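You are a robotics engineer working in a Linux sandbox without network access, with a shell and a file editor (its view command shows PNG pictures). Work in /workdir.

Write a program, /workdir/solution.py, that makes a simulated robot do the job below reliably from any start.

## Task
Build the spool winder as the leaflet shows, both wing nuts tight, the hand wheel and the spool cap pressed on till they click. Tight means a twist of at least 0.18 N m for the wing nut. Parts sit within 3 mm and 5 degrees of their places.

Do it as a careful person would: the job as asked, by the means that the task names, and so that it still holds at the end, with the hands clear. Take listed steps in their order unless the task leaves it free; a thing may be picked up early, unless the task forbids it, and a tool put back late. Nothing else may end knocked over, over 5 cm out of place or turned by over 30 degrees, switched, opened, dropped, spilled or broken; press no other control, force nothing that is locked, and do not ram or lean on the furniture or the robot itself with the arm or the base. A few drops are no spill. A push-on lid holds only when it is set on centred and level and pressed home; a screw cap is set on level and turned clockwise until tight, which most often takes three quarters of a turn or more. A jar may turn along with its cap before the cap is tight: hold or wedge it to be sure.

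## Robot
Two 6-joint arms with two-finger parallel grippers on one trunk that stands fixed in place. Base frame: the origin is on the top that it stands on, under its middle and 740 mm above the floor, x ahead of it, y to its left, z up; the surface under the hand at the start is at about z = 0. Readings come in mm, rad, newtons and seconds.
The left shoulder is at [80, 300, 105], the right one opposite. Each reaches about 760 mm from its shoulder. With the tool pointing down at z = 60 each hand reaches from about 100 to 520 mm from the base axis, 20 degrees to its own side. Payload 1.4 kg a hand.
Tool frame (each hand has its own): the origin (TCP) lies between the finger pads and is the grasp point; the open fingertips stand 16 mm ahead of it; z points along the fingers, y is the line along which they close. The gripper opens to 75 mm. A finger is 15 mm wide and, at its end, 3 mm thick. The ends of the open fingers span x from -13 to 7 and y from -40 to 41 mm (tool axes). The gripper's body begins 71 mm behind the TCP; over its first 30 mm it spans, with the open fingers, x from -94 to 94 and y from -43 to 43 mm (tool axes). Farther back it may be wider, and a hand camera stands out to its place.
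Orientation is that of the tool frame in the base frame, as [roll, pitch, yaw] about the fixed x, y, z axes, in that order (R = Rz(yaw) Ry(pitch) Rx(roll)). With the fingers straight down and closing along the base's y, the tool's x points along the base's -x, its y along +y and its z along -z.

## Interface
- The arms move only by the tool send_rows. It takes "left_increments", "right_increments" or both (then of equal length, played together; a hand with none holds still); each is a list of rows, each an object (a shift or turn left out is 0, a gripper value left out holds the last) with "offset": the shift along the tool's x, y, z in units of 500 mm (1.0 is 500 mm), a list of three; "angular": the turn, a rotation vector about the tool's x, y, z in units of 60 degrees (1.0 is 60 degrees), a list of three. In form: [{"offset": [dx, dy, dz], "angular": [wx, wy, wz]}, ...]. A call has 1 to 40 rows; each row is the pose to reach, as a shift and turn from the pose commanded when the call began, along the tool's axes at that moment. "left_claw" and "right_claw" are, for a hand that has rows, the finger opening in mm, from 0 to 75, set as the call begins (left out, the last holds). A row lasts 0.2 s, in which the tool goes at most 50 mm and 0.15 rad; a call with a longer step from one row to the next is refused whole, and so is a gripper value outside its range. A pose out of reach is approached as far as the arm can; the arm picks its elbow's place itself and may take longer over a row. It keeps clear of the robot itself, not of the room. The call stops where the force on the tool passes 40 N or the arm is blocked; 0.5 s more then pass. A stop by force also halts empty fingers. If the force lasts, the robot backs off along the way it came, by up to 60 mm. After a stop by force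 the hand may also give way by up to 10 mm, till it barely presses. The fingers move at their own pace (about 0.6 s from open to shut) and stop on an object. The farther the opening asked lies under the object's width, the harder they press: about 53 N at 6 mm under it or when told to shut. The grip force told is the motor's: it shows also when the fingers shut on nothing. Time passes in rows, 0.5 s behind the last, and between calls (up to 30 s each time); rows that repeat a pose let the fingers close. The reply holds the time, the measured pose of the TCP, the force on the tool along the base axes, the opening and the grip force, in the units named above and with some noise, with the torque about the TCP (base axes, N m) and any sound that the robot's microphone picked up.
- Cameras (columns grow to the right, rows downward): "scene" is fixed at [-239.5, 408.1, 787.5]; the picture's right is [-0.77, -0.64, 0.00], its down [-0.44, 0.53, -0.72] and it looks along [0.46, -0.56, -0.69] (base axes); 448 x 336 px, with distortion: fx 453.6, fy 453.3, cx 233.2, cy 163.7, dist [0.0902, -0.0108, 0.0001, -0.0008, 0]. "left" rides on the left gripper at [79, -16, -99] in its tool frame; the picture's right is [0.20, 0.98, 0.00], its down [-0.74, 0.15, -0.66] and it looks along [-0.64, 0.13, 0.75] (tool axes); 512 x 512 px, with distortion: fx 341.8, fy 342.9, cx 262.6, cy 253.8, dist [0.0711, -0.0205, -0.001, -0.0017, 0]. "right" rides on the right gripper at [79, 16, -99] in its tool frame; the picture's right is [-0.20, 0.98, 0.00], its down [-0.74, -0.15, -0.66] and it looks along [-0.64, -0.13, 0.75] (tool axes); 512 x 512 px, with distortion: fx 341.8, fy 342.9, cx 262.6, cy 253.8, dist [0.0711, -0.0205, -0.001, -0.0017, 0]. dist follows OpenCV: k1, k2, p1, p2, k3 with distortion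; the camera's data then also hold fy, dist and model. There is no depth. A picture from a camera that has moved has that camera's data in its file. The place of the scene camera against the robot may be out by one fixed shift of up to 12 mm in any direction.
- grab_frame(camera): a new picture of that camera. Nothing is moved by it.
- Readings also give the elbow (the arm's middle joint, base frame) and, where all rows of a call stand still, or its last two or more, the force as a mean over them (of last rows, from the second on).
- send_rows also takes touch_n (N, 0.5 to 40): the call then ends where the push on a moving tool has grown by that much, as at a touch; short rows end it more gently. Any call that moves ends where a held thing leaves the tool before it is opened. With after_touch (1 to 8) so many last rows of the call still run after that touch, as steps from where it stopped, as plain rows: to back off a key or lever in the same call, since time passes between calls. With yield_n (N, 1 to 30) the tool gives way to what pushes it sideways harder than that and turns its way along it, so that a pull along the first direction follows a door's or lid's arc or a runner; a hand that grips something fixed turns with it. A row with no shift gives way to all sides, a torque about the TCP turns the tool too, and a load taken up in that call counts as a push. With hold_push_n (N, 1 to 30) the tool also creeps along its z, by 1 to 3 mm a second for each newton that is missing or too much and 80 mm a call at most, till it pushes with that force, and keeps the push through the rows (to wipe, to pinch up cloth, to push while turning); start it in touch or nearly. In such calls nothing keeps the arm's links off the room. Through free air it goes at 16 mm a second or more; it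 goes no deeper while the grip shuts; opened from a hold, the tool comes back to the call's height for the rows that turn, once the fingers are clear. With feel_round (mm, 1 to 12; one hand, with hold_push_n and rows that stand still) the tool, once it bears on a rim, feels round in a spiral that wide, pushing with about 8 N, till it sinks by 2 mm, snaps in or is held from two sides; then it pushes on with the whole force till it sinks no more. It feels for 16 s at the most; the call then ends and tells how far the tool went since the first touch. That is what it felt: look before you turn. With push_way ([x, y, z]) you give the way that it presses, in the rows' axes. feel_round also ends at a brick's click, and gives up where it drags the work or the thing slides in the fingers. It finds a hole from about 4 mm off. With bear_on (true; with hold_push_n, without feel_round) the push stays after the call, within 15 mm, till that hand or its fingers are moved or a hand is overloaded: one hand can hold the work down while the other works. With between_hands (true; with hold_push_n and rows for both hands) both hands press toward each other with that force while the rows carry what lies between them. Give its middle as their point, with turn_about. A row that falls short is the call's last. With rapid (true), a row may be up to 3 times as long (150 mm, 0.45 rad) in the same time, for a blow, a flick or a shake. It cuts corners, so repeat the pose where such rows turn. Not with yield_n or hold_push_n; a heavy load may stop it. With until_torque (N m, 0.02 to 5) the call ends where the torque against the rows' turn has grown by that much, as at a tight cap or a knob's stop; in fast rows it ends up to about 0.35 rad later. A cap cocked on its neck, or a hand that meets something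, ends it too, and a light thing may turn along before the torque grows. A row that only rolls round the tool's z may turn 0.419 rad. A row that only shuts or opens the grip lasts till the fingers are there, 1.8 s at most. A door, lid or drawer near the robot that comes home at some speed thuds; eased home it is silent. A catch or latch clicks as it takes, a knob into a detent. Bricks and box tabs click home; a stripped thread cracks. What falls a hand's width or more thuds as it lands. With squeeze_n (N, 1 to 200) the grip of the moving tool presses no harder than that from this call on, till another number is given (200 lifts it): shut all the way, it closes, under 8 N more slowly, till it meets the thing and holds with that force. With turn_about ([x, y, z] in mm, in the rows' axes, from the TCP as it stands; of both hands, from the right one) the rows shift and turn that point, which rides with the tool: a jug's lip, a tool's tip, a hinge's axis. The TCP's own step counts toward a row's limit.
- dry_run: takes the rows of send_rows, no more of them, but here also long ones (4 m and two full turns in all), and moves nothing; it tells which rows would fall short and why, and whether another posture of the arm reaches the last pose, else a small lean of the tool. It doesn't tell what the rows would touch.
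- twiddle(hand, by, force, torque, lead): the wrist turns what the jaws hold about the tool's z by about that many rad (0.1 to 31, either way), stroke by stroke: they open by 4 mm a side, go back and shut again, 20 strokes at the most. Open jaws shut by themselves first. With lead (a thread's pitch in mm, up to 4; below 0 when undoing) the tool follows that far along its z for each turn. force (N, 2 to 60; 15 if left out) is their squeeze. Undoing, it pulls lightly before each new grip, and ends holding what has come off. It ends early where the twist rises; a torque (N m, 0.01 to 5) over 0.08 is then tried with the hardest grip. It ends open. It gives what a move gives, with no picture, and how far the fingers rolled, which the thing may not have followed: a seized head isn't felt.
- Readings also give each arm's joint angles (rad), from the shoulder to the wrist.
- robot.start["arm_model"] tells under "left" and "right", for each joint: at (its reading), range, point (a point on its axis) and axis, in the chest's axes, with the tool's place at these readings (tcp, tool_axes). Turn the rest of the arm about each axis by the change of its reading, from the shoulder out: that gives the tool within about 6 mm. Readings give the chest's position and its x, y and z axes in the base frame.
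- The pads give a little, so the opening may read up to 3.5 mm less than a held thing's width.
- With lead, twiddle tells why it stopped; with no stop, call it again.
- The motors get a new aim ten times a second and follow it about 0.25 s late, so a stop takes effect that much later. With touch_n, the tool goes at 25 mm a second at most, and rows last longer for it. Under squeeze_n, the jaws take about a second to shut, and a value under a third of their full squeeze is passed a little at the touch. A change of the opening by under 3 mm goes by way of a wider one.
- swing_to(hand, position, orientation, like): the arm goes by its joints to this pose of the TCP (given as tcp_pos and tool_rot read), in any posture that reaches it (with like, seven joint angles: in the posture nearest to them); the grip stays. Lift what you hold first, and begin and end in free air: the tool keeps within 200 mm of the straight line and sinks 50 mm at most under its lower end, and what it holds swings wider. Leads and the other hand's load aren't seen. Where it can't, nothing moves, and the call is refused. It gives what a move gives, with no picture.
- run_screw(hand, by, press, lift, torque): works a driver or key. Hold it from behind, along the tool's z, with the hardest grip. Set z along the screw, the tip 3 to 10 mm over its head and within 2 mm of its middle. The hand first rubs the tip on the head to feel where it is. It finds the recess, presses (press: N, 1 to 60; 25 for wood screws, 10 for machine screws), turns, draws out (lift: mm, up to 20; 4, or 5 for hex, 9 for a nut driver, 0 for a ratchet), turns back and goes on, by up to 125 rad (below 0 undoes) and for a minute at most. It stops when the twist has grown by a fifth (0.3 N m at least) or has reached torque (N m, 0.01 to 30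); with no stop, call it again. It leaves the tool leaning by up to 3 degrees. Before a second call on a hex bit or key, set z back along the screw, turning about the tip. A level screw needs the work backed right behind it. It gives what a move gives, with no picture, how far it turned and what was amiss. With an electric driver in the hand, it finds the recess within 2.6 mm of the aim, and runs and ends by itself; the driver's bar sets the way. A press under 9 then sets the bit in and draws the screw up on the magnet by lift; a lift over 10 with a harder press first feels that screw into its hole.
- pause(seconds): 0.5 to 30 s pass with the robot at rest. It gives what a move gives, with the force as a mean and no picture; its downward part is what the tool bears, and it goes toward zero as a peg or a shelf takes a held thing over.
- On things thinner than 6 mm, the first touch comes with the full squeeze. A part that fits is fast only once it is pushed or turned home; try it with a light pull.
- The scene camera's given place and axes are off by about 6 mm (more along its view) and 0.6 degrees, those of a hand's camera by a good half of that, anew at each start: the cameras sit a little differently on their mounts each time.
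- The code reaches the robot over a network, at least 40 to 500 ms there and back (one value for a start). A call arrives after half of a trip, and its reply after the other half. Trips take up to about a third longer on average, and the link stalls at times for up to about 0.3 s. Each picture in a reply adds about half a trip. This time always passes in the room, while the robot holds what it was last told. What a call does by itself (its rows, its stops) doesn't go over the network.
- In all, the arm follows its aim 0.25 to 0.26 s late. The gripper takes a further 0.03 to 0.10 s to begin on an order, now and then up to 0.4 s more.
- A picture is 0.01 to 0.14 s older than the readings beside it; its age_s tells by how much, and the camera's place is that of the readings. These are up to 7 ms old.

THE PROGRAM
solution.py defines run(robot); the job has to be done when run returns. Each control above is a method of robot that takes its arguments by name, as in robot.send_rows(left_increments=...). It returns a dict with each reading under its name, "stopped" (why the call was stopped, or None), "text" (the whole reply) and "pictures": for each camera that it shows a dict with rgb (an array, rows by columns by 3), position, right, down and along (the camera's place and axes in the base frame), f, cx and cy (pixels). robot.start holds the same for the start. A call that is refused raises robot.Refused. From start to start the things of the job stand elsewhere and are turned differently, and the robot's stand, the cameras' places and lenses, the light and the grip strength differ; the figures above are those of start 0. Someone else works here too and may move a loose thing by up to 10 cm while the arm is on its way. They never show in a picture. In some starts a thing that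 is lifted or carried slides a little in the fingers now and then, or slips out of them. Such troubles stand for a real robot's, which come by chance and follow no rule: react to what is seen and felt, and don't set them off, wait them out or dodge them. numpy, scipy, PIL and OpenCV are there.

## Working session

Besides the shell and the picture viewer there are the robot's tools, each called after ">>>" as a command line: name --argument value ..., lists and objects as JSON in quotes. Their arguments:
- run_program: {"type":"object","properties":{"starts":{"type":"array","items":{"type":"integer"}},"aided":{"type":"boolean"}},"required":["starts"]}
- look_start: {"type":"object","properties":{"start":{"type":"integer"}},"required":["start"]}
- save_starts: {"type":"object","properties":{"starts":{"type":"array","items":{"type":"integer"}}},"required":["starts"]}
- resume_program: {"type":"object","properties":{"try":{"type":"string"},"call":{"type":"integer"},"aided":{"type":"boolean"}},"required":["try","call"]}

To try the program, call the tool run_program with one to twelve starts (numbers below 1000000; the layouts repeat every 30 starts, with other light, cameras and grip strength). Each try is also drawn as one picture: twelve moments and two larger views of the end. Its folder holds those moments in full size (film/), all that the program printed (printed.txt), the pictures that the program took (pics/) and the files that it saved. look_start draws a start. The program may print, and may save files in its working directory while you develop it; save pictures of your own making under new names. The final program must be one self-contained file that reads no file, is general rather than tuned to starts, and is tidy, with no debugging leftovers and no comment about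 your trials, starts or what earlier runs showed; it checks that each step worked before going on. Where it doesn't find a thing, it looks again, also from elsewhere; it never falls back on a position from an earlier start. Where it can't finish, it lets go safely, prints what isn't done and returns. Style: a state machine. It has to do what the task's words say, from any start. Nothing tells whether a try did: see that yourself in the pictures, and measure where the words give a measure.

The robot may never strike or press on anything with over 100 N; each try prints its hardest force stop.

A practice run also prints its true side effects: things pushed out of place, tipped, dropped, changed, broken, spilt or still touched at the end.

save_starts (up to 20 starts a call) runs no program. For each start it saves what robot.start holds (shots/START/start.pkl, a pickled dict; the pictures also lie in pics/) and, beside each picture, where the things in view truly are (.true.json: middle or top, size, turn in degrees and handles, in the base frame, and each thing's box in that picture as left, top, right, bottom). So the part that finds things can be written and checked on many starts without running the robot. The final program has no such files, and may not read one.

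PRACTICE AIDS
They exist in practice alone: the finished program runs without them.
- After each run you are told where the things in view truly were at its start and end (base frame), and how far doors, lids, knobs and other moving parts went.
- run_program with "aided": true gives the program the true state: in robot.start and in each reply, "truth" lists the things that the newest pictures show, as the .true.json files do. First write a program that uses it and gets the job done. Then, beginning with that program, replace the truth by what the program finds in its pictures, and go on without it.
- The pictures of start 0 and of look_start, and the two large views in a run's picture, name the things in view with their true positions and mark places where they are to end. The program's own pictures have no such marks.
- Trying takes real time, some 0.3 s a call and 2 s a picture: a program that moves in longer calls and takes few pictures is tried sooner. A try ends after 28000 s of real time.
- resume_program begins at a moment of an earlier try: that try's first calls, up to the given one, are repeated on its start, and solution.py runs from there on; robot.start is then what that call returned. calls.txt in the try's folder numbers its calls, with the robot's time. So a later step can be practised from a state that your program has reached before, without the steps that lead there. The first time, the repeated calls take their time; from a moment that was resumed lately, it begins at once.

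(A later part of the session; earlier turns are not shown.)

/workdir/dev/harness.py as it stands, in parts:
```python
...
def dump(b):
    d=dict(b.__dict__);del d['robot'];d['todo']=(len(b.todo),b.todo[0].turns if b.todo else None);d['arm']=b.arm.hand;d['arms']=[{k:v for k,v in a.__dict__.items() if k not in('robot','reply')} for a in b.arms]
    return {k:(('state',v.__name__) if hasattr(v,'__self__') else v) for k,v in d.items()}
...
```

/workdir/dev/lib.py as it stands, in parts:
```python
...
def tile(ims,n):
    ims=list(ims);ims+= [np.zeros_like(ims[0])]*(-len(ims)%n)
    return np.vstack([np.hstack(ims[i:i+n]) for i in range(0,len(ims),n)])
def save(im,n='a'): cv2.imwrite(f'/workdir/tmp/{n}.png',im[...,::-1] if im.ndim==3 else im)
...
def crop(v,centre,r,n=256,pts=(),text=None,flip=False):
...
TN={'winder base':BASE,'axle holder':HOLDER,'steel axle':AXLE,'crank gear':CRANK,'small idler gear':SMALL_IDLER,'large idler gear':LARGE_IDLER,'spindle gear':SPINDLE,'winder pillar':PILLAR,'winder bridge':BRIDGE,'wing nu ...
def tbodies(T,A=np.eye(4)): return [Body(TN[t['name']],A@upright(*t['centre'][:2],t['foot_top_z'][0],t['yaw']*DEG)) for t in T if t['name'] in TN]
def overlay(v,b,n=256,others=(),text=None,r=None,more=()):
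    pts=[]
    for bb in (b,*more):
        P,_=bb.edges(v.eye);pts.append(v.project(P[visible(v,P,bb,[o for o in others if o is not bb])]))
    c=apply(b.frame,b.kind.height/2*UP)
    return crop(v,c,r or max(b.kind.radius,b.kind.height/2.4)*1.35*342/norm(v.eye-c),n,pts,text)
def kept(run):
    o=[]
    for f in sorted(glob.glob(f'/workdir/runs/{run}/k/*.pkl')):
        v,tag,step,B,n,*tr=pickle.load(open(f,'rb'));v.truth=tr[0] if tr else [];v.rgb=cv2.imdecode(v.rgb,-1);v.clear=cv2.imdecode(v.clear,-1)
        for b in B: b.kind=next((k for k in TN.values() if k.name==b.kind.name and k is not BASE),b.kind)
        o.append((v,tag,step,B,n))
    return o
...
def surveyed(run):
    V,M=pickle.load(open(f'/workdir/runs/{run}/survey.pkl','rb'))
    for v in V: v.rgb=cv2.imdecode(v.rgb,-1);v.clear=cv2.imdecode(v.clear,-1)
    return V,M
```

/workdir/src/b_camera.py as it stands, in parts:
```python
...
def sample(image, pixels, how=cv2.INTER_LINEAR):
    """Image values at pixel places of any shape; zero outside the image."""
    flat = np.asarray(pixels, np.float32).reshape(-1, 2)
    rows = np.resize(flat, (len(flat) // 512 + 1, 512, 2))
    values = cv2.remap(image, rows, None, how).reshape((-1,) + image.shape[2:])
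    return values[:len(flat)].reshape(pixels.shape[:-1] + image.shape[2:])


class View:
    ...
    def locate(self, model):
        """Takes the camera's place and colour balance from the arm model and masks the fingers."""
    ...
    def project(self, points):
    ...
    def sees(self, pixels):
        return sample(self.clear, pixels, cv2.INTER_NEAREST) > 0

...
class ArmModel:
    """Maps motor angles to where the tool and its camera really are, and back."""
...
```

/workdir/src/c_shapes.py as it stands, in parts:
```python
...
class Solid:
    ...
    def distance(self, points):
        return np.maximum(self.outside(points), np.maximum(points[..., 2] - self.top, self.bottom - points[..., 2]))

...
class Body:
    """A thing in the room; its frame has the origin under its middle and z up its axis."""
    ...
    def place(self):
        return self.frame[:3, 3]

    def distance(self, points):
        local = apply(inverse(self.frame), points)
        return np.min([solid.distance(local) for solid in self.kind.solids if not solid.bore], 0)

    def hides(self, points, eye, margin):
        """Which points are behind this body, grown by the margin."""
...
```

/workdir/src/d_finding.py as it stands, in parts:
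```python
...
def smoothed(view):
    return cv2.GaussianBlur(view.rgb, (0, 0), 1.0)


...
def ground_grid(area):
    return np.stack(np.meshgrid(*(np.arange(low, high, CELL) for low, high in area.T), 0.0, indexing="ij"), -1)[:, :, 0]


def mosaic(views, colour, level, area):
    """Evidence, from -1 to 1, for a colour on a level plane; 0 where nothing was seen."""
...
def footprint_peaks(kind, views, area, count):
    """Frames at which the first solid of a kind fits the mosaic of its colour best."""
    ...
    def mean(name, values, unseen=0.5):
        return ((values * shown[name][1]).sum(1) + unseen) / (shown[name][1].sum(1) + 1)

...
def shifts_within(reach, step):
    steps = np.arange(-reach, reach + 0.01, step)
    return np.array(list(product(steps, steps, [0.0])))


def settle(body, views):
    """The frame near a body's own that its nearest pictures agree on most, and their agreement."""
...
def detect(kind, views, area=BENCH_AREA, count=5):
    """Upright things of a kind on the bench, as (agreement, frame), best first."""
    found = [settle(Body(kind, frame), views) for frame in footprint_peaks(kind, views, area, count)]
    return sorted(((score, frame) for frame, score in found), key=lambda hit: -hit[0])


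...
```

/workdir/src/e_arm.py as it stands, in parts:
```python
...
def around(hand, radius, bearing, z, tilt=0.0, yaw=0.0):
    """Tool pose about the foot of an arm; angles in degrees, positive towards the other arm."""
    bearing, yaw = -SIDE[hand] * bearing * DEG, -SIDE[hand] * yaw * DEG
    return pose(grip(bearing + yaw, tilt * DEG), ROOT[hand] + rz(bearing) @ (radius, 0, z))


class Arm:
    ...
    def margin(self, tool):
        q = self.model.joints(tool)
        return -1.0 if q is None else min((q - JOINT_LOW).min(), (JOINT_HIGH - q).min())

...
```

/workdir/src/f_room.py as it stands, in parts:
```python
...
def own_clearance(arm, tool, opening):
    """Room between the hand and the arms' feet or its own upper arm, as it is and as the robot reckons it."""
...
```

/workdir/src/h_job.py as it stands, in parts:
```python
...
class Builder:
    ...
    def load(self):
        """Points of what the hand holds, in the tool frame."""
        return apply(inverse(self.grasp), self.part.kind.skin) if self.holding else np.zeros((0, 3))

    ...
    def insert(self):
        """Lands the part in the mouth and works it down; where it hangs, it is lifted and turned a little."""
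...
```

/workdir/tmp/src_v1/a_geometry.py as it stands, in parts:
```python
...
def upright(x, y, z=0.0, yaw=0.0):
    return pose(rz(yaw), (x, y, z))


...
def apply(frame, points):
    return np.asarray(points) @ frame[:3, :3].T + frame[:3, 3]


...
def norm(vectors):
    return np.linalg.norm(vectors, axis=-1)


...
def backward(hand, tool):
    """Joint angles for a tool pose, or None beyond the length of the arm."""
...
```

```bash
cd /workdir; cat > tmp/w1.py <<'E'
import sys;sys.path.insert(0,'/workdir/dev')
from lib import *
ims=[]
for s in (18,21,22,23,26):
    for v,tag,step,B,n in kept(f'020_start{s}'):
        if tag=='square':
            ims+=[overlay(v,B[0],300,text=f'{s}',r=40)];ims+=[crop(v,apply(B[0].frame,(0,0,5)),40,300)]
save(tile(ims[::2]+ims[1::2],5))
E
python tmp/w1.py
```

```text
(no output)
```

View /workdir/tmp/a.png

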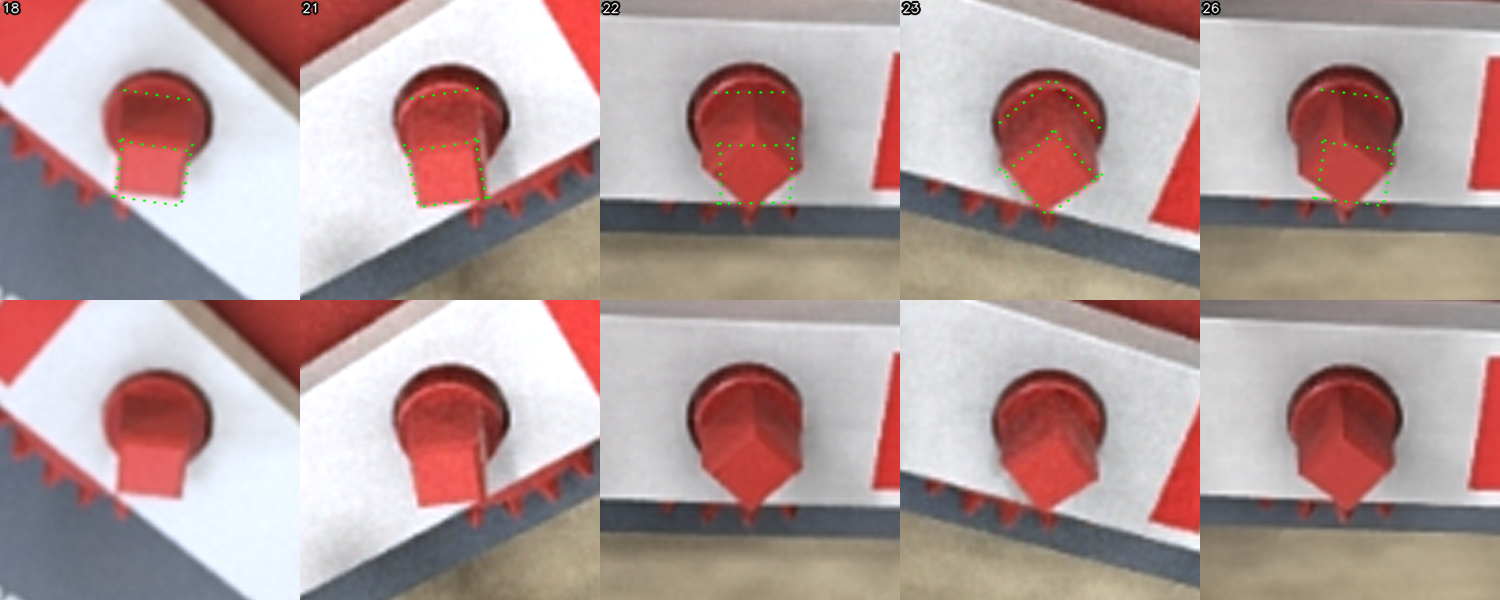

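```bash
cd /workdir; cat > tmp/w2.py <<'E'
import sys;sys.path.insert(0,'/workdir/dev')
from lib import *
def square_turn(view, top, half=4.6):
    shifts = shifts_within(2, 0.25)
    grid = shifts_within(half + 1.5, 0.4)
    inside = np.abs(grid).max(1) < half
    light = view.light()
    face = np.median(sample(light, view.project(apply(top, shifts))), 0)
    alike = np.exp(-(norm(np.log((light + 0.01) / (face + 0.01))) / 0.3) ** 2)
    turns = np.arange(0, 90, 1.5) * DEG
    scores = []
    for turn in turns:
        seen = sample(alike, view.project(apply(top, grid @ rz(turn).T + shifts[:, None])))
        scores.append((seen[:, inside].mean(1) - seen[:, ~inside].mean(1)).max())
    return turns[np.argmax(scores)]/DEG, max(scores), min(scores)
for r in sorted(glob.glob('runs/0[12]*/k')):
    for v,tag,step,B,n in kept(r.split('/')[1]):
        if tag=='square':
            tb=[t for t in v.truth if t['name']=='crank gear']
            top=upright(*B[0].place[:2],B[0].place[2]+10,0)
            print(r,tb and tb[0]['yaw']%90,[np.array(square_turn(v,top,h)) for h in (4.3,4.6,5)])
E
python tmp/w2.py
```

```text
runs/017_start11/k 86.0 [array([87.  ,  0.72,  0.61]), array([87.  ,  0.67,  0.59]), array([87.  ,  0.58,  0.54])]
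runs/020_start18/k 46.0 [array([49.5 ,  0.58,  0.55]), array([51.  ,  0.53,  0.51]), array([49.5 ,  0.45,  0.44])]
runs/020_start21/k 60.0 [array([58.5 ,  0.61,  0.55]), array([55.5 ,  0.56,  0.52]), array([55.5 ,  0.47,  0.46])]
runs/020_start22/k 47.0 [array([49.5 ,  0.57,  0.49]), array([51.  ,  0.56,  0.48]), array([49.5 ,  0.51,  0.47])]
runs/020_start23/k 46.0 [array([45.  ,  0.64,  0.54]), array([43.5 ,  0.59,  0.52]), array([42.  ,  0.51,  0.48])]
runs/020_start26/k 51.0 [array([49.5 ,  0.67,  0.58]), array([51.  ,  0.62,  0.56]), array([54.  ,  0.54,  0.51])]
```

```bash
cd /workdir; grep -B22 -A8 "336   548 SETBACK" runs/020_start16/out.txt | cut -c1-150; grep -h " thread " runs/0*/out.txt | cut -c12-60 | tr '\n' ';'
```

```text
 313   502    pressed 4 [-0.84 -0.62 -0.5 ] [1.5, 0.1, 4.2] False
 317   507    base [-0.42  0.49  0.19] yaw 0.06 z 0.28 0.68
 317   507    on seat [ 0.01 -0.25 -0.23] 0.8
 317   507       TRUE [-0.78 -0.99  0.  ] yaw 0.0 tilt 0 | mine [ 0.01 -0.25 -0.23]
 317   507 VERIFY bridge -0.23 0.8
 317   507 == wing nut right [421.5  19.    0. ] cost 0.6 tilt 18 turn 30 
 320   514 seen [-0.22  0.43  0.  ] yaw 7.0 0.67 0.57
 322   519 closed 12.3 off [-0.34  0.53 -0.27] [-0.46  0.76  0.14]
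 325   526    in hand [1.17 0.01 0.07] [0.   0.01 0.  ] 0.82
 325   526       TRUE [-2.17 -2.6  21.1 ] yaw -152.0 tilt 1 | mine [-2.27 -1.93 20.9 ]
 325   526    base [ 0.53 -0.94  0.15] yaw -0.34 z 0.13 0.85
 327   529    base [-0.59  0.34  0.07] yaw 0.18 z 0.18 0.85
 327   529    miss [-0.41  0.9   0.  ] gap 4.29
 329   532    base [0.49 0.25 0.15] yaw -0.10 z 0.30 0.88
 329   532    miss [-1.82 -1.33  0.  ] gap 4.24
 331   536    base [ 0.03 -0.77 -0.21] yaw 0.05 z 0.10 0.8
 331   536    miss [-0.42 -0.29  0.  ] gap 3.98
 332   538 landed -1.74 [-1.5, -0.3, 0.4]
 336   548    base [ 0.18 -0.62  0.26] yaw 0.30 z 0.39 0.77
 336   548    in hand [-0.44  0.32  1.01] [-0.   -0.03 -0.  ] 0.73
 336   548       TRUE [0.02 0.36 5.1 ] yaw 26.0 tilt 0 | mine [1.04 0.73 5.4 ]
 336   548 thread [1.04 0.73 5.4 ]
 336   548 SETBACK start_thread the wing nut is beside its stud
 340   560    in hand [ 0.26 -0.16 -0.08] [ 0.  0. -0.] 0.62
 340   560       TRUE [-194.46  207.52  -37.9 ] yaw -147.0 tilt 0 | mine [  3.11 -22.48  14.51]
 340   560    base [1.81 6.37 0.09] yaw 9.24 z 0.46 0.27
 340   560 SETBACK align the base is not where it was
 354   598 SETBACK search a pose is out of reach
 354   598 SETBACK recover a pose is out of reach
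 354   598 SETBACK recover a pose is out of reach
 354   598 ABORT setbacks
thread [0.39 0.5  5.9 ];thread [ 0.77 -0.27  5.89];thread [0.58 0.6  5.4 ];thread [1.04 0.73 5.4 ];thread [-0.72  0.18  5.4 ];thread [-0.14 -0.31  5.4 ];thread [-0.25  0.1   5.4 ];thread [-0.83  0.05  5.4 ];thread [ 0.17 -0.65  5.4 ];thread [0.39 0.99 5.4 ];thread [0.36 0.56 5.4 ];thread [ 0.51 -0.13  5.4 ];thread [0.53 0.27 5.4 ];thread [ 0.38 -0.25  5.4 ];thread [0.35 0.64 5.4 ];thread [ 1.05 -0.21  5.4 ];
```

```bash
cd /workdir; grep -B30 -A2 "540  1231 SETBACK" runs/020_start19/out.txt | cut -c1-170; grep -E "straddle|== " runs/020_start19/out.txt | tail -6
```

```text
 509  1126    on seat [-0.    0.    3.37] 0.52
 509  1126       TRUE [-0.48  0.33  2.1 ] yaw -177.0 tilt 0 | mine [-0.    0.    3.37]
 510  1129 regrip 3.37 [ 1.6  -0.41  0.54] 12.3
 511  1135    wound [-1.8   0.82  3.55] 0.06
 514  1144    base [ 0.04 -1.81 -0.07] yaw 0.47 z -0.86 0.8
 514  1144    on seat [-0.    0.02  2.95] 0.67
 514  1144       TRUE [-0.48  0.33  2.1 ] yaw 3.0 tilt 0 | mine [-0.    0.02  2.95]
 515  1146 regrip 2.95 [ 0.83 -0.94  0.33] 12.3
 516  1152    wound [-1.24  0.38  2.68] 0.05
 519  1161    base [ 0.54 -1.39  0.09] yaw 0.45 z -0.79 0.85
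 519  1161    on seat [-0.    0.03  2.4 ] 0.7
 519  1161       TRUE [-0.02 -0.42  1.1 ] yaw -177.0 tilt 0 | mine [-0.    0.03  2.4 ]
 521  1166 regrip 2.4 [ 0.91 -1.88  0.68] 12.3
 522  1172    wound [-0.67 -0.09  1.9 ] -0.02
 525  1181    base [-0.38 -0.44  0.03] yaw 0.27 z -0.75 0.83
 525  1181    on seat [-0.    0.02  2.11] 0.6
 525  1181       TRUE [0.14 0.56 1.1 ] yaw 3.0 tilt 0 | mine [-0.    0.02  2.11]
 526  1183 regrip 2.11 [ 0.15 -0.55  0.45] 12.2
 527  1189    wound [-0.68  0.01  1.97] 0.06
 530  1198    base [ 0.63 -0.61 -0.01] yaw 0.33 z -0.77 0.69
 530  1198    on seat [0.   0.08 1.17] 0.53
 530  1198       TRUE [-0.02 -0.42  0.1 ] yaw -176.0 tilt 0 | mine [0.   0.08 1.17]
 531  1200 regrip 1.17 [ 1.19 -0.78  0.41] 12.3
 532  1206    wound [-0.82  0.01  1.13] 0.09
 535  1214    base [-0.43 -0.68  0.17] yaw 0.22 z -0.60 0.72
 535  1214    on seat [0.   0.04 1.03] 0.62
 535  1214       TRUE [0.14 0.56 0.1 ] yaw 4.0 tilt 0 | mine [0.   0.04 1.03]
 536  1216 regrip 1.03 [ 0.15  0.48 -0.22] 12.3
 537  1222    wound [-2.3   9.13  0.62] 0.06
 540  1231    base [ 0.95  3.87 -0.11] yaw -10.34 z -0.72 0.34
 540  1231 SETBACK regrip the base is not where it was
 608  1403 SETBACK search the base is nowhere to be seen
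 675  1578 SETBACK search the base is nowhere to be seen
 320   618 == wing nut right [193.5  76.    0. ] cost 0.1 tilt 10 turn -45 
 341   666 straddle right 2.9 tilt 0 316 135
 437   920 == wing nut left [278.5 192.5   0. ] cost 7.1 tilt 10 turn -96 FERRY [200.  50.]
 448   951 == wing nut right [200.  50.   0.] cost 3.5 tilt 18 turn 0 
 450   958 == wing nut right [196.67  56.79  -0.  ] cost 3.5 tilt 18 turn 0 
 473  1008 straddle right 8.2 tilt 18 0 -180
```

```bash
cd /workdir; cat > tmp/w3.py <<'E'
import glob,re
for f in sorted(glob.glob('runs/0[12]*/out.txt')):
    n=None
    for l in open(f):
        w=l.split()[2:]
        if not w: continue
        if w[0]=='straddle': a,b=float(w[-2]),float(w[-1]);n=0;tot=0;first=None;cur=a;tw=[];tilt=w[4]
        if n is None: continue
        if w[0]=='regrip' and first is None: first=w[1]
        if w[0]=='regrip' and n: cur=b+180
        if w[0]=='regrip': n+=1;lev=w[1]
        if w[0]=='wound': tot+=cur-b;cur=b
        if w[0]=='tighten': tot+=cur-float(w[1]);cur=float(w[1]);tw.append(float(w[-1].strip(']')))
        if w[0]=='VERIFY': print(f[5:16],'tilt',tilt,'first',first,'last',lev,'turns %.2f'%(tot/360),tw[-9:],w[3:]);n=None
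E
python tmp/w3.py; for s in 14 23 28 26; do echo "-- $s"; grep -E "found|seen.* 0\.[0-4][0-9]?$|== (wing|pillar)" runs/020_start$s/out.txt | cut -c1-120; done; python - <<'E'
import pickle
L=pickle.load(open('/workdir/tmp/layouts.pkl','rb'))
for s in (14,23,28,26): print(s,[(t['name'],t['centre'],t['yaw']) for t in L[s] if t['name'] in('wing nut','winder pillar')])
E
```

```text
017_start11 tilt 0 first 6.1 last 0.55 turns 5.63 [0.18, 0.22, 0.25, 0.24, 0.25, 0.29, 0.3, 0.21, 0.44] ['0.91', '0.71']
017_start11 tilt 10 first 6.47 last 0.61 turns 5.66 [0.2, 0.13, 0.29, 0.23, 0.33, 0.24, 0.37, 0.34, 0.4] ['0.98', '0.59']
020_start14 tilt 0 first 5.34 last -0.27 turns 6.16 [0.12, 0.41, 0.14, 0.1, 0.23, 0.1, 0.11, 0.36, 0.44] ['-0.07', '0.66']
020_start18 tilt 0 first 5.58 last -0.36 turns 5.67 [0.08, 0.12, 0.32, 0.21, 0.23, 0.27, 0.34, 0.35, 0.45] ['0.05', '0.71']
020_start18 tilt 0 first 6.42 last 0.27 turns 5.65 [0.07, 0.05, 0.1, 0.12, 0.29, 0.31, 0.31, 0.32, 0.46] ['-0.47', '0.73']
020_start19 tilt 0 first 6.12 last 0.49 turns 5.64 [0.03, 0.08, 0.05, 0.1, 0.15, 0.22, 0.24, 0.38, 0.41] ['0.36', '0.6']
020_start21 tilt 0 first 5.64 last 0.05 turns 5.67 [0.07, 0.11, 0.22, 0.19, 0.23, 0.31, 0.29, 0.44, 0.38] ['1.08', '0.68']
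020_start21 tilt 10 first 5.52 last -0.15 turns 5.68 [0.28, 0.33, 0.36, 0.32, 0.21, 0.22, 0.29, 0.43, 0.46] ['0.07', '0.68']
020_start22 tilt 0 first 5.71 last 0.51 turns 5.67 [0.17, 0.29, 0.17, 0.25, 0.26, 0.29, 0.37, 0.36, 0.5] ['0.28', '0.72']
020_start22 tilt 10 first 5.89 last 0.53 turns 5.68 [0.12, 0.25, 0.21, 0.27, 0.28, 0.36, 0.36, 0.35, 0.5] ['0.34', '0.65']
020_start23 tilt 0 first 5.46 last 0.29 turns 5.66 [0.16, 0.31, 0.27, 0.3, 0.22, 0.18, 0.22, 0.37, 0.43] ['0.05', '0.77']
020_start23 tilt 10 first 5.58 last 0.18 turns 5.66 [0.16, 0.21, 0.23, 0.18, 0.27, 0.32, 0.37, 0.34, 0.46] ['0.41', '0.66']
020_start26 tilt 0 first 5.48 last 0.05 turns 5.66 [0.06, 0.17, 0.17, 0.23, 0.3, 0.31, 0.33, 0.37, 0.52] ['-0.52', '0.7']
020_start26 tilt 10 first 5.91 last 0.3 turns 5.68 [0.21, 0.21, 0.25, 0.28, 0.4, 0.34, 0.31, 0.37, 0.43] ['0.33', '0.68']
-- 14
 256   411 == pillar right [416.5 -61.    0. ] cost 2.6 tilt 10 turn 120 
 276   447 == pillar right [341.  46.   0.] cost 2.3 tilt 10 turn 15 
 279   453 seen [-4.05 -1.53  0.  ] yaw 0.0 0.0 0.29
 293   490 found pillar [396.  -36.5   0. ] moved [ 55.  -82.5   0. ]
 296   493 == pillar right [396.  -36.5   0. ] cost 2.3 tilt 10 turn 30 
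 342   574 == wing nut right [240.  -46.5   0. ] cost 0.4 tilt 10 turn 15 
 510   911 == wing nut left [400.5 501.5   0. ] cost 2.2 tilt 0 turn 140 FERRY [350.  50.]
 512   916 == wing nut left [406.55 497.19  -0.  ] cost 2.0 tilt 10 turn -175 FERRY [350.  50.]
 515   923 seen [ 4.25 -1.78 -0.  ] yaw 147.0 0.52 0.47
 515   923 == wing nut left [410.8  495.42  -0.  ] cost 2.3 tilt 10 turn -175 FERRY [350.  50.]
 518   929 seen [ 0.02 -1.72  0.  ] yaw 40.0 0.38 0.36
 530   949 found wing nut [425.8  502.92   0.  ] moved [15.   7.5  0. ]
 533   953 == wing nut left [425.8  502.92   0.  ] cost 2.1 tilt 10 turn -40 FERRY [350.  50.]
 535   957 seen [ 0.46  4.85 -0.  ] yaw 47.0 0.5 0.4
 547   977 found wing nut [425.8  503.42   0.  ] moved [0.  0.5 0. ]
 550   981 == wing nut left [425.8  503.42   0.  ] cost 2.1 tilt 10 turn -40 FERRY [350.  50.]
 552   985 seen [0.06 5.41 0.  ] yaw 53.0 0.44 0.48
 552   985 == wing nut left [425.86 508.82   0.  ] cost 2.4 tilt 10 turn -40 FERRY [350.  50.]
 555   992 seen [-2.84  0.64  0.  ] yaw 167.0 0.5 0.4
-- 23
 221   407 == pillar right [138.5  -5.    0. ] cost 2.4 tilt 10 turn 75 
 243   452 == pillar right [113.5 -51.5   0. ] cost 2.3 tilt 10 turn 15 
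 290   545 == wing nut right [455.  -58.5   0. ] cost 0.7 tilt 10 turn 30 
 411   851 == wing nut right [433.5 116.5   0. ] cost 2.4 tilt 26 turn -180 
 414   858 seen [1.04 1.24 0.  ] yaw -0.0 0.0 0.26
 428   892 found wing nut [433.5 205.    0. ] moved [ 0.  88.5  0. ]
 432   904 == wing nut left [433.5 205.    0. ] cost 1.3 tilt 18 turn 6 FERRY [350. -50.]
 443   937 == wing nut right [350. -50.   0.] cost 0.2 tilt 10 turn 0 
-- 28
 245   425 == pillar left [105.  25.   0.] cost 2.4 tilt 10 turn 105 
-- 26
 233   390 == pillar right [309.  -65.5   0. ] cost 2.5 tilt 10 turn 105 
 236   398 seen [ 3.75 -4.01  0.  ] yaw -0.0 0.0 0.0
 250   437 found pillar [ 293.  -160.5    0. ] moved [-16. -95.   0.]
 253   440 == pillar right [ 293.  -160.5    0. ] cost 2.5 tilt 10 turn 120 
 273   476 == pillar right [313.5  19.5   0. ] cost 2.3 tilt 10 turn 0 
 319   560 == wing nut right [166.5 -29.    0. ] cost 0.8 tilt 0 turn -165 
 438   842 == wing nut right [ 401. -201.    0.] cost 0.5 tilt 10 turn 150 
14 [('winder pillar', [416.0, -61.0, 8.0], -98.0)]
23 [('winder pillar', [138.0, -5.0, 8.0], -91.0), ('winder pillar', [113.0, -52.0, 8.0], 64.0), ('wing nut', [431.0, 117.0, 8.0], -119.0)]
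28 [('winder pillar', [105.0, 26.0, 8.0], -114.0), ('wing nut', [234.0, 72.0, 8.0], -118.0)]
26 [('wing nut', [399.0, -200.0, 8.0], 100.0)]
```

```bash
cd /workdir; cat > tmp/w4.py <<'E'
import sys;sys.path.insert(0,'/workdir/dev')
from lib import *
ims=[]
for s,name in ((14,'wing nut'),(28,'winder pillar')):
    K=kept(f'020_start{s}');V,M=surveyed(f'020_start{s}')
    P={tuple(t['centre']) for v,*_ in K for t in v.truth if t['name']==name and t['centre'][2]<10};print(s,P)
    print([(round(sc,2),f[:2,3]) for sc,f in detect(TN[name],V,count=9)])
    for p in P:
        vs=sorted([v for v in V if v.sees(v.project(np.array([p])))[0]],key=lambda v:norm(v.eye-p))[:4]
        ims+=[crop(v,p,60,256,text=f'{s} {p}') for v in vs]+[np.zeros((256,256,3),'u1')]*(4-len(vs))
save(tile(ims,4))
E
python tmp/w4.py
```

```text
14 {(120.0, -131.0, 8.0)}
[(np.float64(0.52), array([240. , -46.5])), (np.float64(0.4), array([400.5, 501.5])), (np.float64(0.38), array([426.5, 504. ])), (np.float64(0.35), array([345.5,  41.5])), (np.float64(0.31), array([420. , -59.5])), (np.float64(0.29), array([355.5, 403. ])), (np.float64(0.26), array([356. , 376.5])), (np.float64(0.25), array([306. , 276.5])), (np.float64(0.24), array([356., 349.]))]
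28 {(105.0, 26.0, 8.0), (163.0, 281.0, 8.0)}
[(np.float64(0.52), array([105.,  25.])), (np.float64(0.32), array([518.5, 506. ])), (np.float64(0.31), array([  39.5, -783.5])), (np.float64(0.3), array([518.5, 488.5])), (np.float64(0.29), array([ 635., -556.])), (np.float64(0.28), array([  39. , -710.5])), (np.float64(0.27), array([ 215.5, -592. ])), (np.float64(0.25), array([ 238.5, -350. ])), (np.float64(0.24), array([ 126., -643.]))]
```

View /workdir/tmp/a.png

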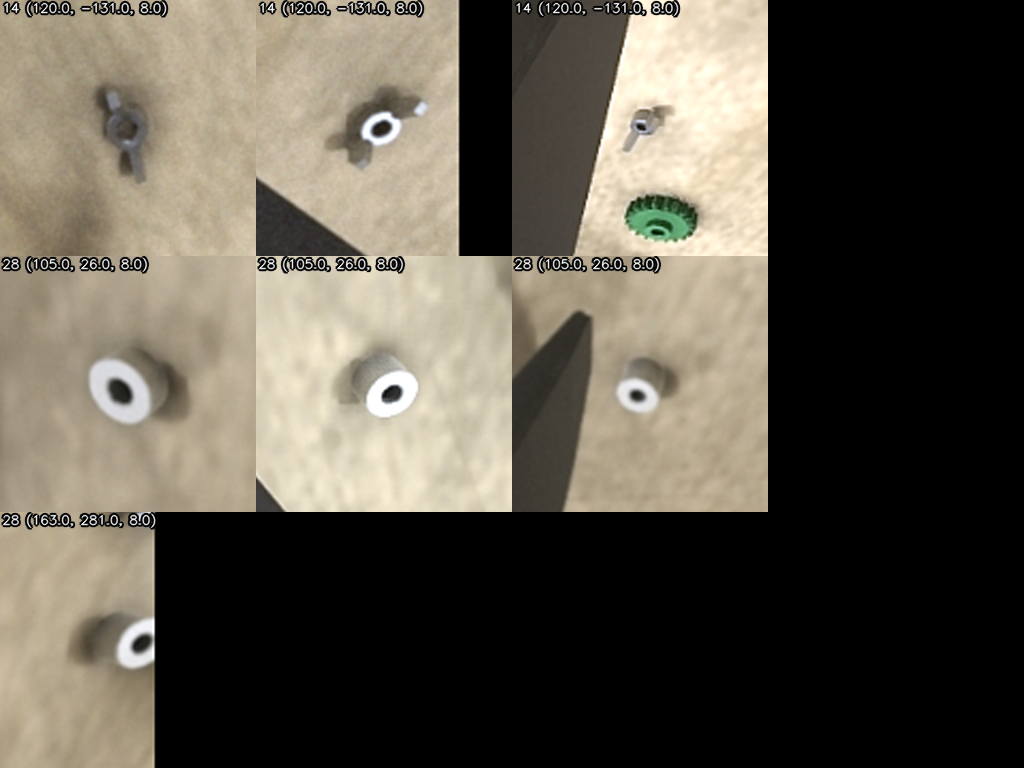

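```bash
cd /workdir; cat > tmp/w5.py <<'E'
import sys;sys.path.insert(0,'/workdir/dev')
from lib import *
import copy
V,M=surveyed('020_start28');L=pickle.load(open('tmp/layouts.pkl','rb'))
class FA(Arm):
    def __init__(s,h,m): s.hand=h;s.model=m
def cover(S):
    g=ground_grid(BENCH_AREA)+10*UP;c=np.zeros(g.shape[:2])
    for h in SIDE:
        for sp in S:
            v=copy.copy(next(v for v in V if v.hand==h));T=around(h,*sp);v.q=backward(h,T);v.locate(ArmModel(h))
            a=FA(h,ArmModel(h))
            if h=='right' and S is not SURVEY: print(sp,'%.2f %.0f'%(a.margin(T),own_clearance(a,T,75)),end='; ')
            p=g.reshape(-1,3);s=v.sees(v.project(p))&(norm(p-v.eye)<430)
            for b in ROBOT_PARTS: s&=~b.hides(p,v.eye,0)
            c+=s.reshape(c.shape)
    im=cv2.applyColorMap((np.minimum(c,5)*51).astype('u1'),cv2.COLORMAP_TURBO)[...,::-1].copy()
    for s in L:
        for t in L[s]:
            if t['name'] in TN: cv2.circle(im,tuple(((np.array(t['centre'][:2])-BENCH_AREA[0])/CELL)[::-1].astype(int).tolist()),1,(255,255,255),-1)
    return im[::-1,::-1]
S2=SURVEY[:10]+[(175,-70,165,-18,0),(175,-25,165,-18,0),(175,25,165,-18,0),(175,70,165,-12,0),(230,30,240,22,0)]
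save(tile([cover(SURVEY),cover(S2)],2))
E
python tmp/w5.py
```

```text
(390, -45, 175, 15, 0) 0.18 108; (390, -15, 175, 15, 0) 0.18 108; (390, 15, 175, 15, 0) 0.18 108; (390, 45, 175, 15, 0) 0.18 108; (290, 60, 155, 0, 20) 0.07 78; (280, 35, 160, -12, 85) 0.05 133; (290, 20, 155, 0, 10) 0.07 76; (280, 0, 160, -12, -85) 0.05 133; (290, -20, 155, 0, -10) 0.07 87; (290, -60, 155, 0, 0) 0.07 79; (175, -70, 165, -18, 0) -0.16 37; (175, -25, 165, -18, 0) -0.16 37; (175, 25, 165, -18, 0) -0.16 37; (175, 70, 165, -12, 0) -0.10 40; (230, 30, 240, 22, 0) 0.11 76; 
```

View /workdir/tmp/a.png

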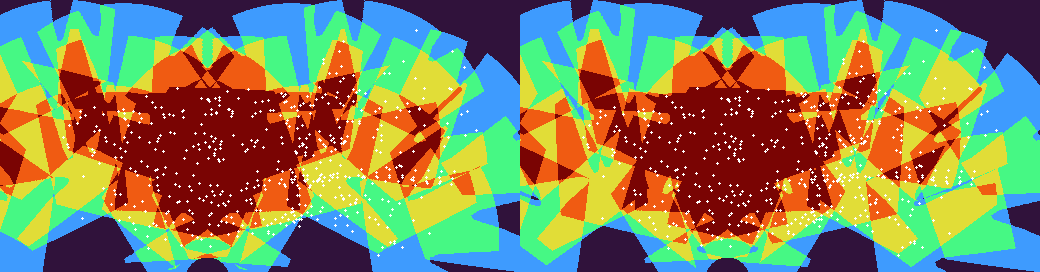

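```bash
cd /workdir; sed -i 's/^S2=.*/S2=SURVEY[:10]+[(165,-70,155,0,0),(165,-25,155,0,0),(150,-15,155,0,100),(150,15,155,0,-100),(165,25,155,0,0),(165,70,155,0,0),(230,30,240,22,0)];S3=SURVEY[:10]+[(165,-70,155,0,0),(180,-35,155,0,105),(165,-25,155,0,0),(165,25,155,0,0),(180,35,155,0,-105),(165,70,155,0,0),(230,30,240,22,0)]/; s/cover(SURVEY),cover(S2)/cover(S2),cover(S3)/' tmp/w5.py; python tmp/w5.py | tr ';' '\n' | grep -E "10[05]\)"; python - <<'E'
import pickle,numpy as np
L=pickle.load(open('/workdir/tmp/layouts.pkl','rb'))
import sys;sys.path.insert(0,'/workdir/dev')
from lib import *
P=np.array([t['centre'] for s in L for t in L[s] if t['name'] in TN]);print(len(P),P.min(0),P.max(0))
print(sorted({t['name'] for s in L for t in L[s]}-set(TN)))
print([(s,[ (int(t['centre'][0]),int(t['centre'][1]),int(t['yaw'])) for t in L[s] if t['name']=='winder base']) for s in L])
E
```

```text
 (150, -15, 155, 0, 100) -0.01 50
 (150, 15, 155, 0, -100) -0.01 50
 (180, -35, 155, 0, 105) 0.03 74
 (180, 35, 155, 0, -105) 0.03 74
513 [  62. -672.    4.] [623. 361.  33.]
['axis driver', 'control board', 'control board leaflet', 'extruder driver', 'fan bracket', 'filament spool', 'flat fuse', 'fluted nut', 'hex spacer', 'hot end', 'hot end mount', 'parts holder', 'round spacer', 'spool winder leaflet', 'terminal block']
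[(0, [(348, -108, -88)]), (1, [(302, -26, -90)]), (2, [(354, -228, -85)]), (3, [(315, -222, -88)]), (4, [(321, -219, -90)]), (5, [(345, -34, -88)]), (6, [(341, -338, -84)]), (7, [(174, -122, -170)]), (8, [(339, -31, -89)]), (9, [(330, -138, -92)]), (10, [(345, -13, 87)]), (11, [(341, -237, -95)]), (12, [(334, -5, -96)]), (13, [(237, -24, -166)]), (14, [(327, -320, -90)]), (15, [(344, 5, -92)]), (16, [(333, -228, -96)]), (17, [(321, -310, -79)]), (18, [(261, 35, 9)]), (19, [(186, -43, -174)]), (20, [(327, -20, -90)]), (21, [(303, -1, -91)]), (22, [(339, -290, -89)]), (23, [(318, -222, -96)]), (24, [(332, -5, -92)]), (25, [(271, -187, -93)]), (26, [(211, -334, -91)]), (27, [(317, -17, -89)]), (28, [(328, -32, -93)]), (29, [(343, -118, -92)])]
```

View /workdir/tmp/a.png

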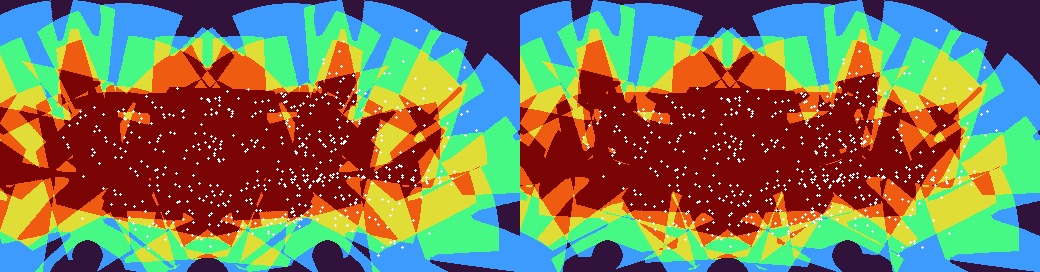

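```bash
cd /workdir; cat > tmp/w6.py <<'E'
import sys;sys.path.insert(0,'/workdir/dev')
from lib import *
import re
L=pickle.load(open('tmp/layouts.pkl','rb'))
for s in (12,13,14,16,18,19,20,21,22,23,26,28):
    K=kept(f'020_start{s}');V,M=surveyed(f'020_start{s}');T=[t for t in L[s] if t['name'] in TN]
    need={'steel axle':4,'winder pillar':2,'wing nut':2}
    for v,*_ in K:
        for t in v.truth:
            same=[u for u in T if u['name']==t['name']]
            if t['name'] in TN and t['foot_top_z'][0]<5 and len(same)<need.get(t['name'],1) and all(norm(np.array(u['centre'])-t['centre'])>12 for u in same): T.append(t)
    print(s,len(T),end='; ');pickle.dump((V,M,T),open(f'tmp/S{s}.pkl','wb'))
E
python tmp/w6.py; cat > tmp/w7.py <<'E'
import sys;sys.path.insert(0,'/workdir/dev')
from lib import *
cv2.setNumThreads(1)
for s in map(int,sys.argv[2:]):
    V,M,T=load(s);o=f'{s:2d} blown %d'%sum(np.mean(v.rgb[v.clear>0][:,0]>=248)>.15 for v in V)
    for k in eval(sys.argv[1]):
        P=[b.place for b in tbodies(T) if b.kind is k];others=[b for b in tbodies(T) if b.kind is not k]
        F=footprint_peaks(k,V,BENCH_AREA,16);R=[settle(Body(k,f),V) for f in F];o+=' | '+k.name[:6]
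        for p in P:
            h=[(i,round(float(sc),2)) for i,(f,sc) in enumerate(R) if norm(f[:2,3]-p[:2])<6];o+=f' {h[0] if h else "MISS"}'
        fl=[(round(float(sc),2),f[:2,3].round()) for f,sc in R if all(norm(f[:2,3]-p[:2])>15 for p in P) and all(b.distance(f[:3,3]+5*UP)>8 for b in others)]
        o+=f' false {max(fl,key=lambda x:x[0],default=0)}'
    print(o,flush=True)
E
(python tmp/w7.py "NUT,PILLAR" 0 1 2 3 4 5 6 7 8 9 10 11 > tmp/o1 & python tmp/w7.py "NUT,PILLAR" 12 13 14 16 18 19 20 21 22 23 26 28 > tmp/o2; wait); cat tmp/o1 tmp/o2
```

```text
12 17; 13 17; 14 18; 16 18; 18 21; 19 20; 20 20; 21 18; 22 16; 23 18; 26 21; 28 19;  0 blown 3 | wing n (2, 0.55) (0, 0.6) false (0.47, array([  90., -382.])) | pillar (1, 0.68) (0, 0.76) false (0.3, array([518., 424.]))
 1 blown 0 | wing n (3, 0.46) (7, 0.61) false (0.43, array([ 125., -652.])) | pillar (1, 0.57) (0, 0.73) false (0.33, array([518., 498.]))
 2 blown 0 | wing n (2, 0.59) false (0.69, array([340., 152.])) | pillar (0, 0.82) (1, 0.77) false (0.4, array([338., 154.]))
 3 blown 1 | wing n (3, 0.47) (1, 0.59) false (0.57, array([ 86., 392.])) | pillar (0, 0.78) (1, 0.58) false (0.31, array([518., 292.]))
 4 blown 1 | wing n (1, 0.49) (2, 0.52) false (0.52, array([  88., -383.])) | pillar (1, 0.65) (0, 0.69) false (0.32, array([518., 302.]))
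 5 blown 0 | wing n (5, 0.47) (2, 0.76) false (0.39, array([ 114., -592.])) | pillar (0, 0.78) (1, 0.7) false (0.32, array([ 216., -647.]))
 6 blown 1 | wing n (3, 0.44) (0, 0.6) false (0.52, array([  89., -210.])) | pillar (1, 0.68) (0, 0.82) false (0.33, array([518., 222.]))
 7 blown 2 | wing n false (0.68, array([372., 189.])) | pillar (1, 0.86) (0, 0.75) false (0.36, array([306., 201.]))
 8 blown 0 | wing n (3, 0.79) (1, 0.79) false (0.49, array([ 88., 392.])) | pillar (1, 0.56) (0, 0.9) false (0.33, array([ 636., -555.]))
 9 blown 0 | wing n (2, 0.56) (3, 0.62) false (0.46, array([ 114., -642.])) | pillar (1, 0.7) (0, 0.82) false (0.36, array([ 212., -702.]))
10 blown 0 | wing n (2, 0.53) (3, 0.6) false (0.5, array([ 92., 389.])) | pillar (0, 0.83) (1, 0.78) false (0.34, array([518., 511.]))
11 blown 0 | wing n (1, 0.64) (3, 0.73) false (0.35, array([ 115., -744.])) | pillar (2, 0.79) (0, 0.81) false (0.32, array([518., 308.]))
12 blown 0 | wing n (2, 0.73) (5, 0.7) false (0.58, array([  88., -210.])) | pillar (1, 0.82) (0, 0.64) false (0.33, array([518., 502.]))
13 blown 11 | wing n (0, 0.68) false (0.63, array([132.,  99.])) | pillar (0, 0.88) (1, 0.7) false (0.36, array([130., 104.]))
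14 blown 0 | wing n (9, 0.46) false (0.52, array([240., -46.])) | pillar (1, 0.7) (0, 0.7) false (0.34, array([518., 202.]))
16 blown 3 | wing n (2, 0.61) (1, 0.55) false (0.37, array([ 115., -745.])) | pillar (1, 0.72) (0, 0.72) false (0.31, array([518., 294.]))
18 blown 0 | wing n (3, 0.57) (2, 0.59) false (0.44, array([ 116., -540.])) | pillar (0, 0.77) (1, 0.62) false (0.34, array([518., 514.]))
19 blown 2 | wing n (5, 0.64) (2, 0.68) false (0.43, array([ 124., -649.])) | pillar (0, 0.78) (1, 0.52) false (0.35, array([  34., -710.]))
20 blown 0 | wing n (1, 0.72) (5, 0.67) false (0.42, array([ 124., -652.])) | pillar (0, 0.74) MISS false (0.32, array([518., 518.]))
21 blown 0 | wing n (1, 0.59) (2, 0.62) false (0.47, array([ 124., -652.])) | pillar (0, 0.7) (1, 0.79) false (0.36, array([  94., -386.]))
22 blown 0 | wing n false (0.67, array([262., -54.])) | pillar (1, 0.8) (0, 0.77) false (0.27, array([516., 429.]))
23 blown 0 | wing n (2, 0.53) (1, 0.58) false (0.31, array([ 115., -739.])) | pillar (0, 0.55) (3, 0.5) false (0.31, array([518., 312.]))
26 blown 0 | wing n (0, 0.59) (1, 0.64) false (0.44, array([402., 501.])) | pillar (0, 0.71) (1, 0.81) false (0.33, array([518., 212.]))
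28 blown 0 | wing n (2, 0.67) (3, 0.73) false (0.43, array([ 124., -652.])) | pillar (0, 0.52) (13, 0.49) false (0.32, array([518., 506.]))
```

```bash
cd /workdir; cat > tmp/w8.py <<'E'
import sys;sys.path.insert(0,'/workdir/dev')
from lib import *
def rgbmosaic(V,level=0):
    g=ground_grid(BENCH_AREA)+level*UP;acc=np.zeros(g.shape);w=np.zeros(g.shape[:2])+1e-9
    for v in V:
        px=v.project(g);ww=v.sees(px)*((v.eye[2]-level)/norm(g-v.eye))**12;acc+=ww[...,None]*sample(smoothed(v),px)*v.gain;w+=ww
    return np.clip(acc/w[...,None]*230,0,255).astype('u1')[::-1,::-1]
if __name__=='__main__':
  ims=[]
  for s in (21,26,14):
    V,M,T=load(s);ims+=[rgbmosaic(V),np.dstack([((mosaic(V,'bench',0,BENCH_AREA)+1)*127).astype('u1')[::-1,::-1]]*3)]
  a=tile(ims,2);ims=[]
  for s,p in ((21,(124,-652,5)),(26,(402,501,5)),(9,(114,-642,5))):
    V,M,T=load(s);vs=sorted([v for v in V if v.sees(v.project(np.array([p])))[0]],key=lambda v:norm(v.eye-p))[:2]
    ims+=[crop(v,p,50,272,text=f'{s} {p}') for v in (vs*2)[:2]]
  save(np.hstack([a,tile(ims,2)]))
E
python tmp/w8.py; grep -h -A1 "== wing" runs/0[12]*/out.txt | grep seen | awk '{print $(NF-1),$NF}' | sort -n | tr '\n' ';'
```

```text
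0.0 0.26;] 0.75;] 0.81;0.38 0.36;0.41 0.63;0.44 0.48;0.5 0.4;0.5 0.4;0.52 0.47;0.54 0.7;0.59 0.74;0.62 0.82;0.64 0.79;0.65 0.7;0.66 0.62;0.67 0.57;0.68 0.58;0.72 0.65;0.73 0.67;0.73 0.77;0.74 0.68;0.74 0.76;0.75 0.81;0.76 0.71;0.77 0.83;0.78 0.74;0.78 0.79;0.79 0.65;0.81 0.69;
```

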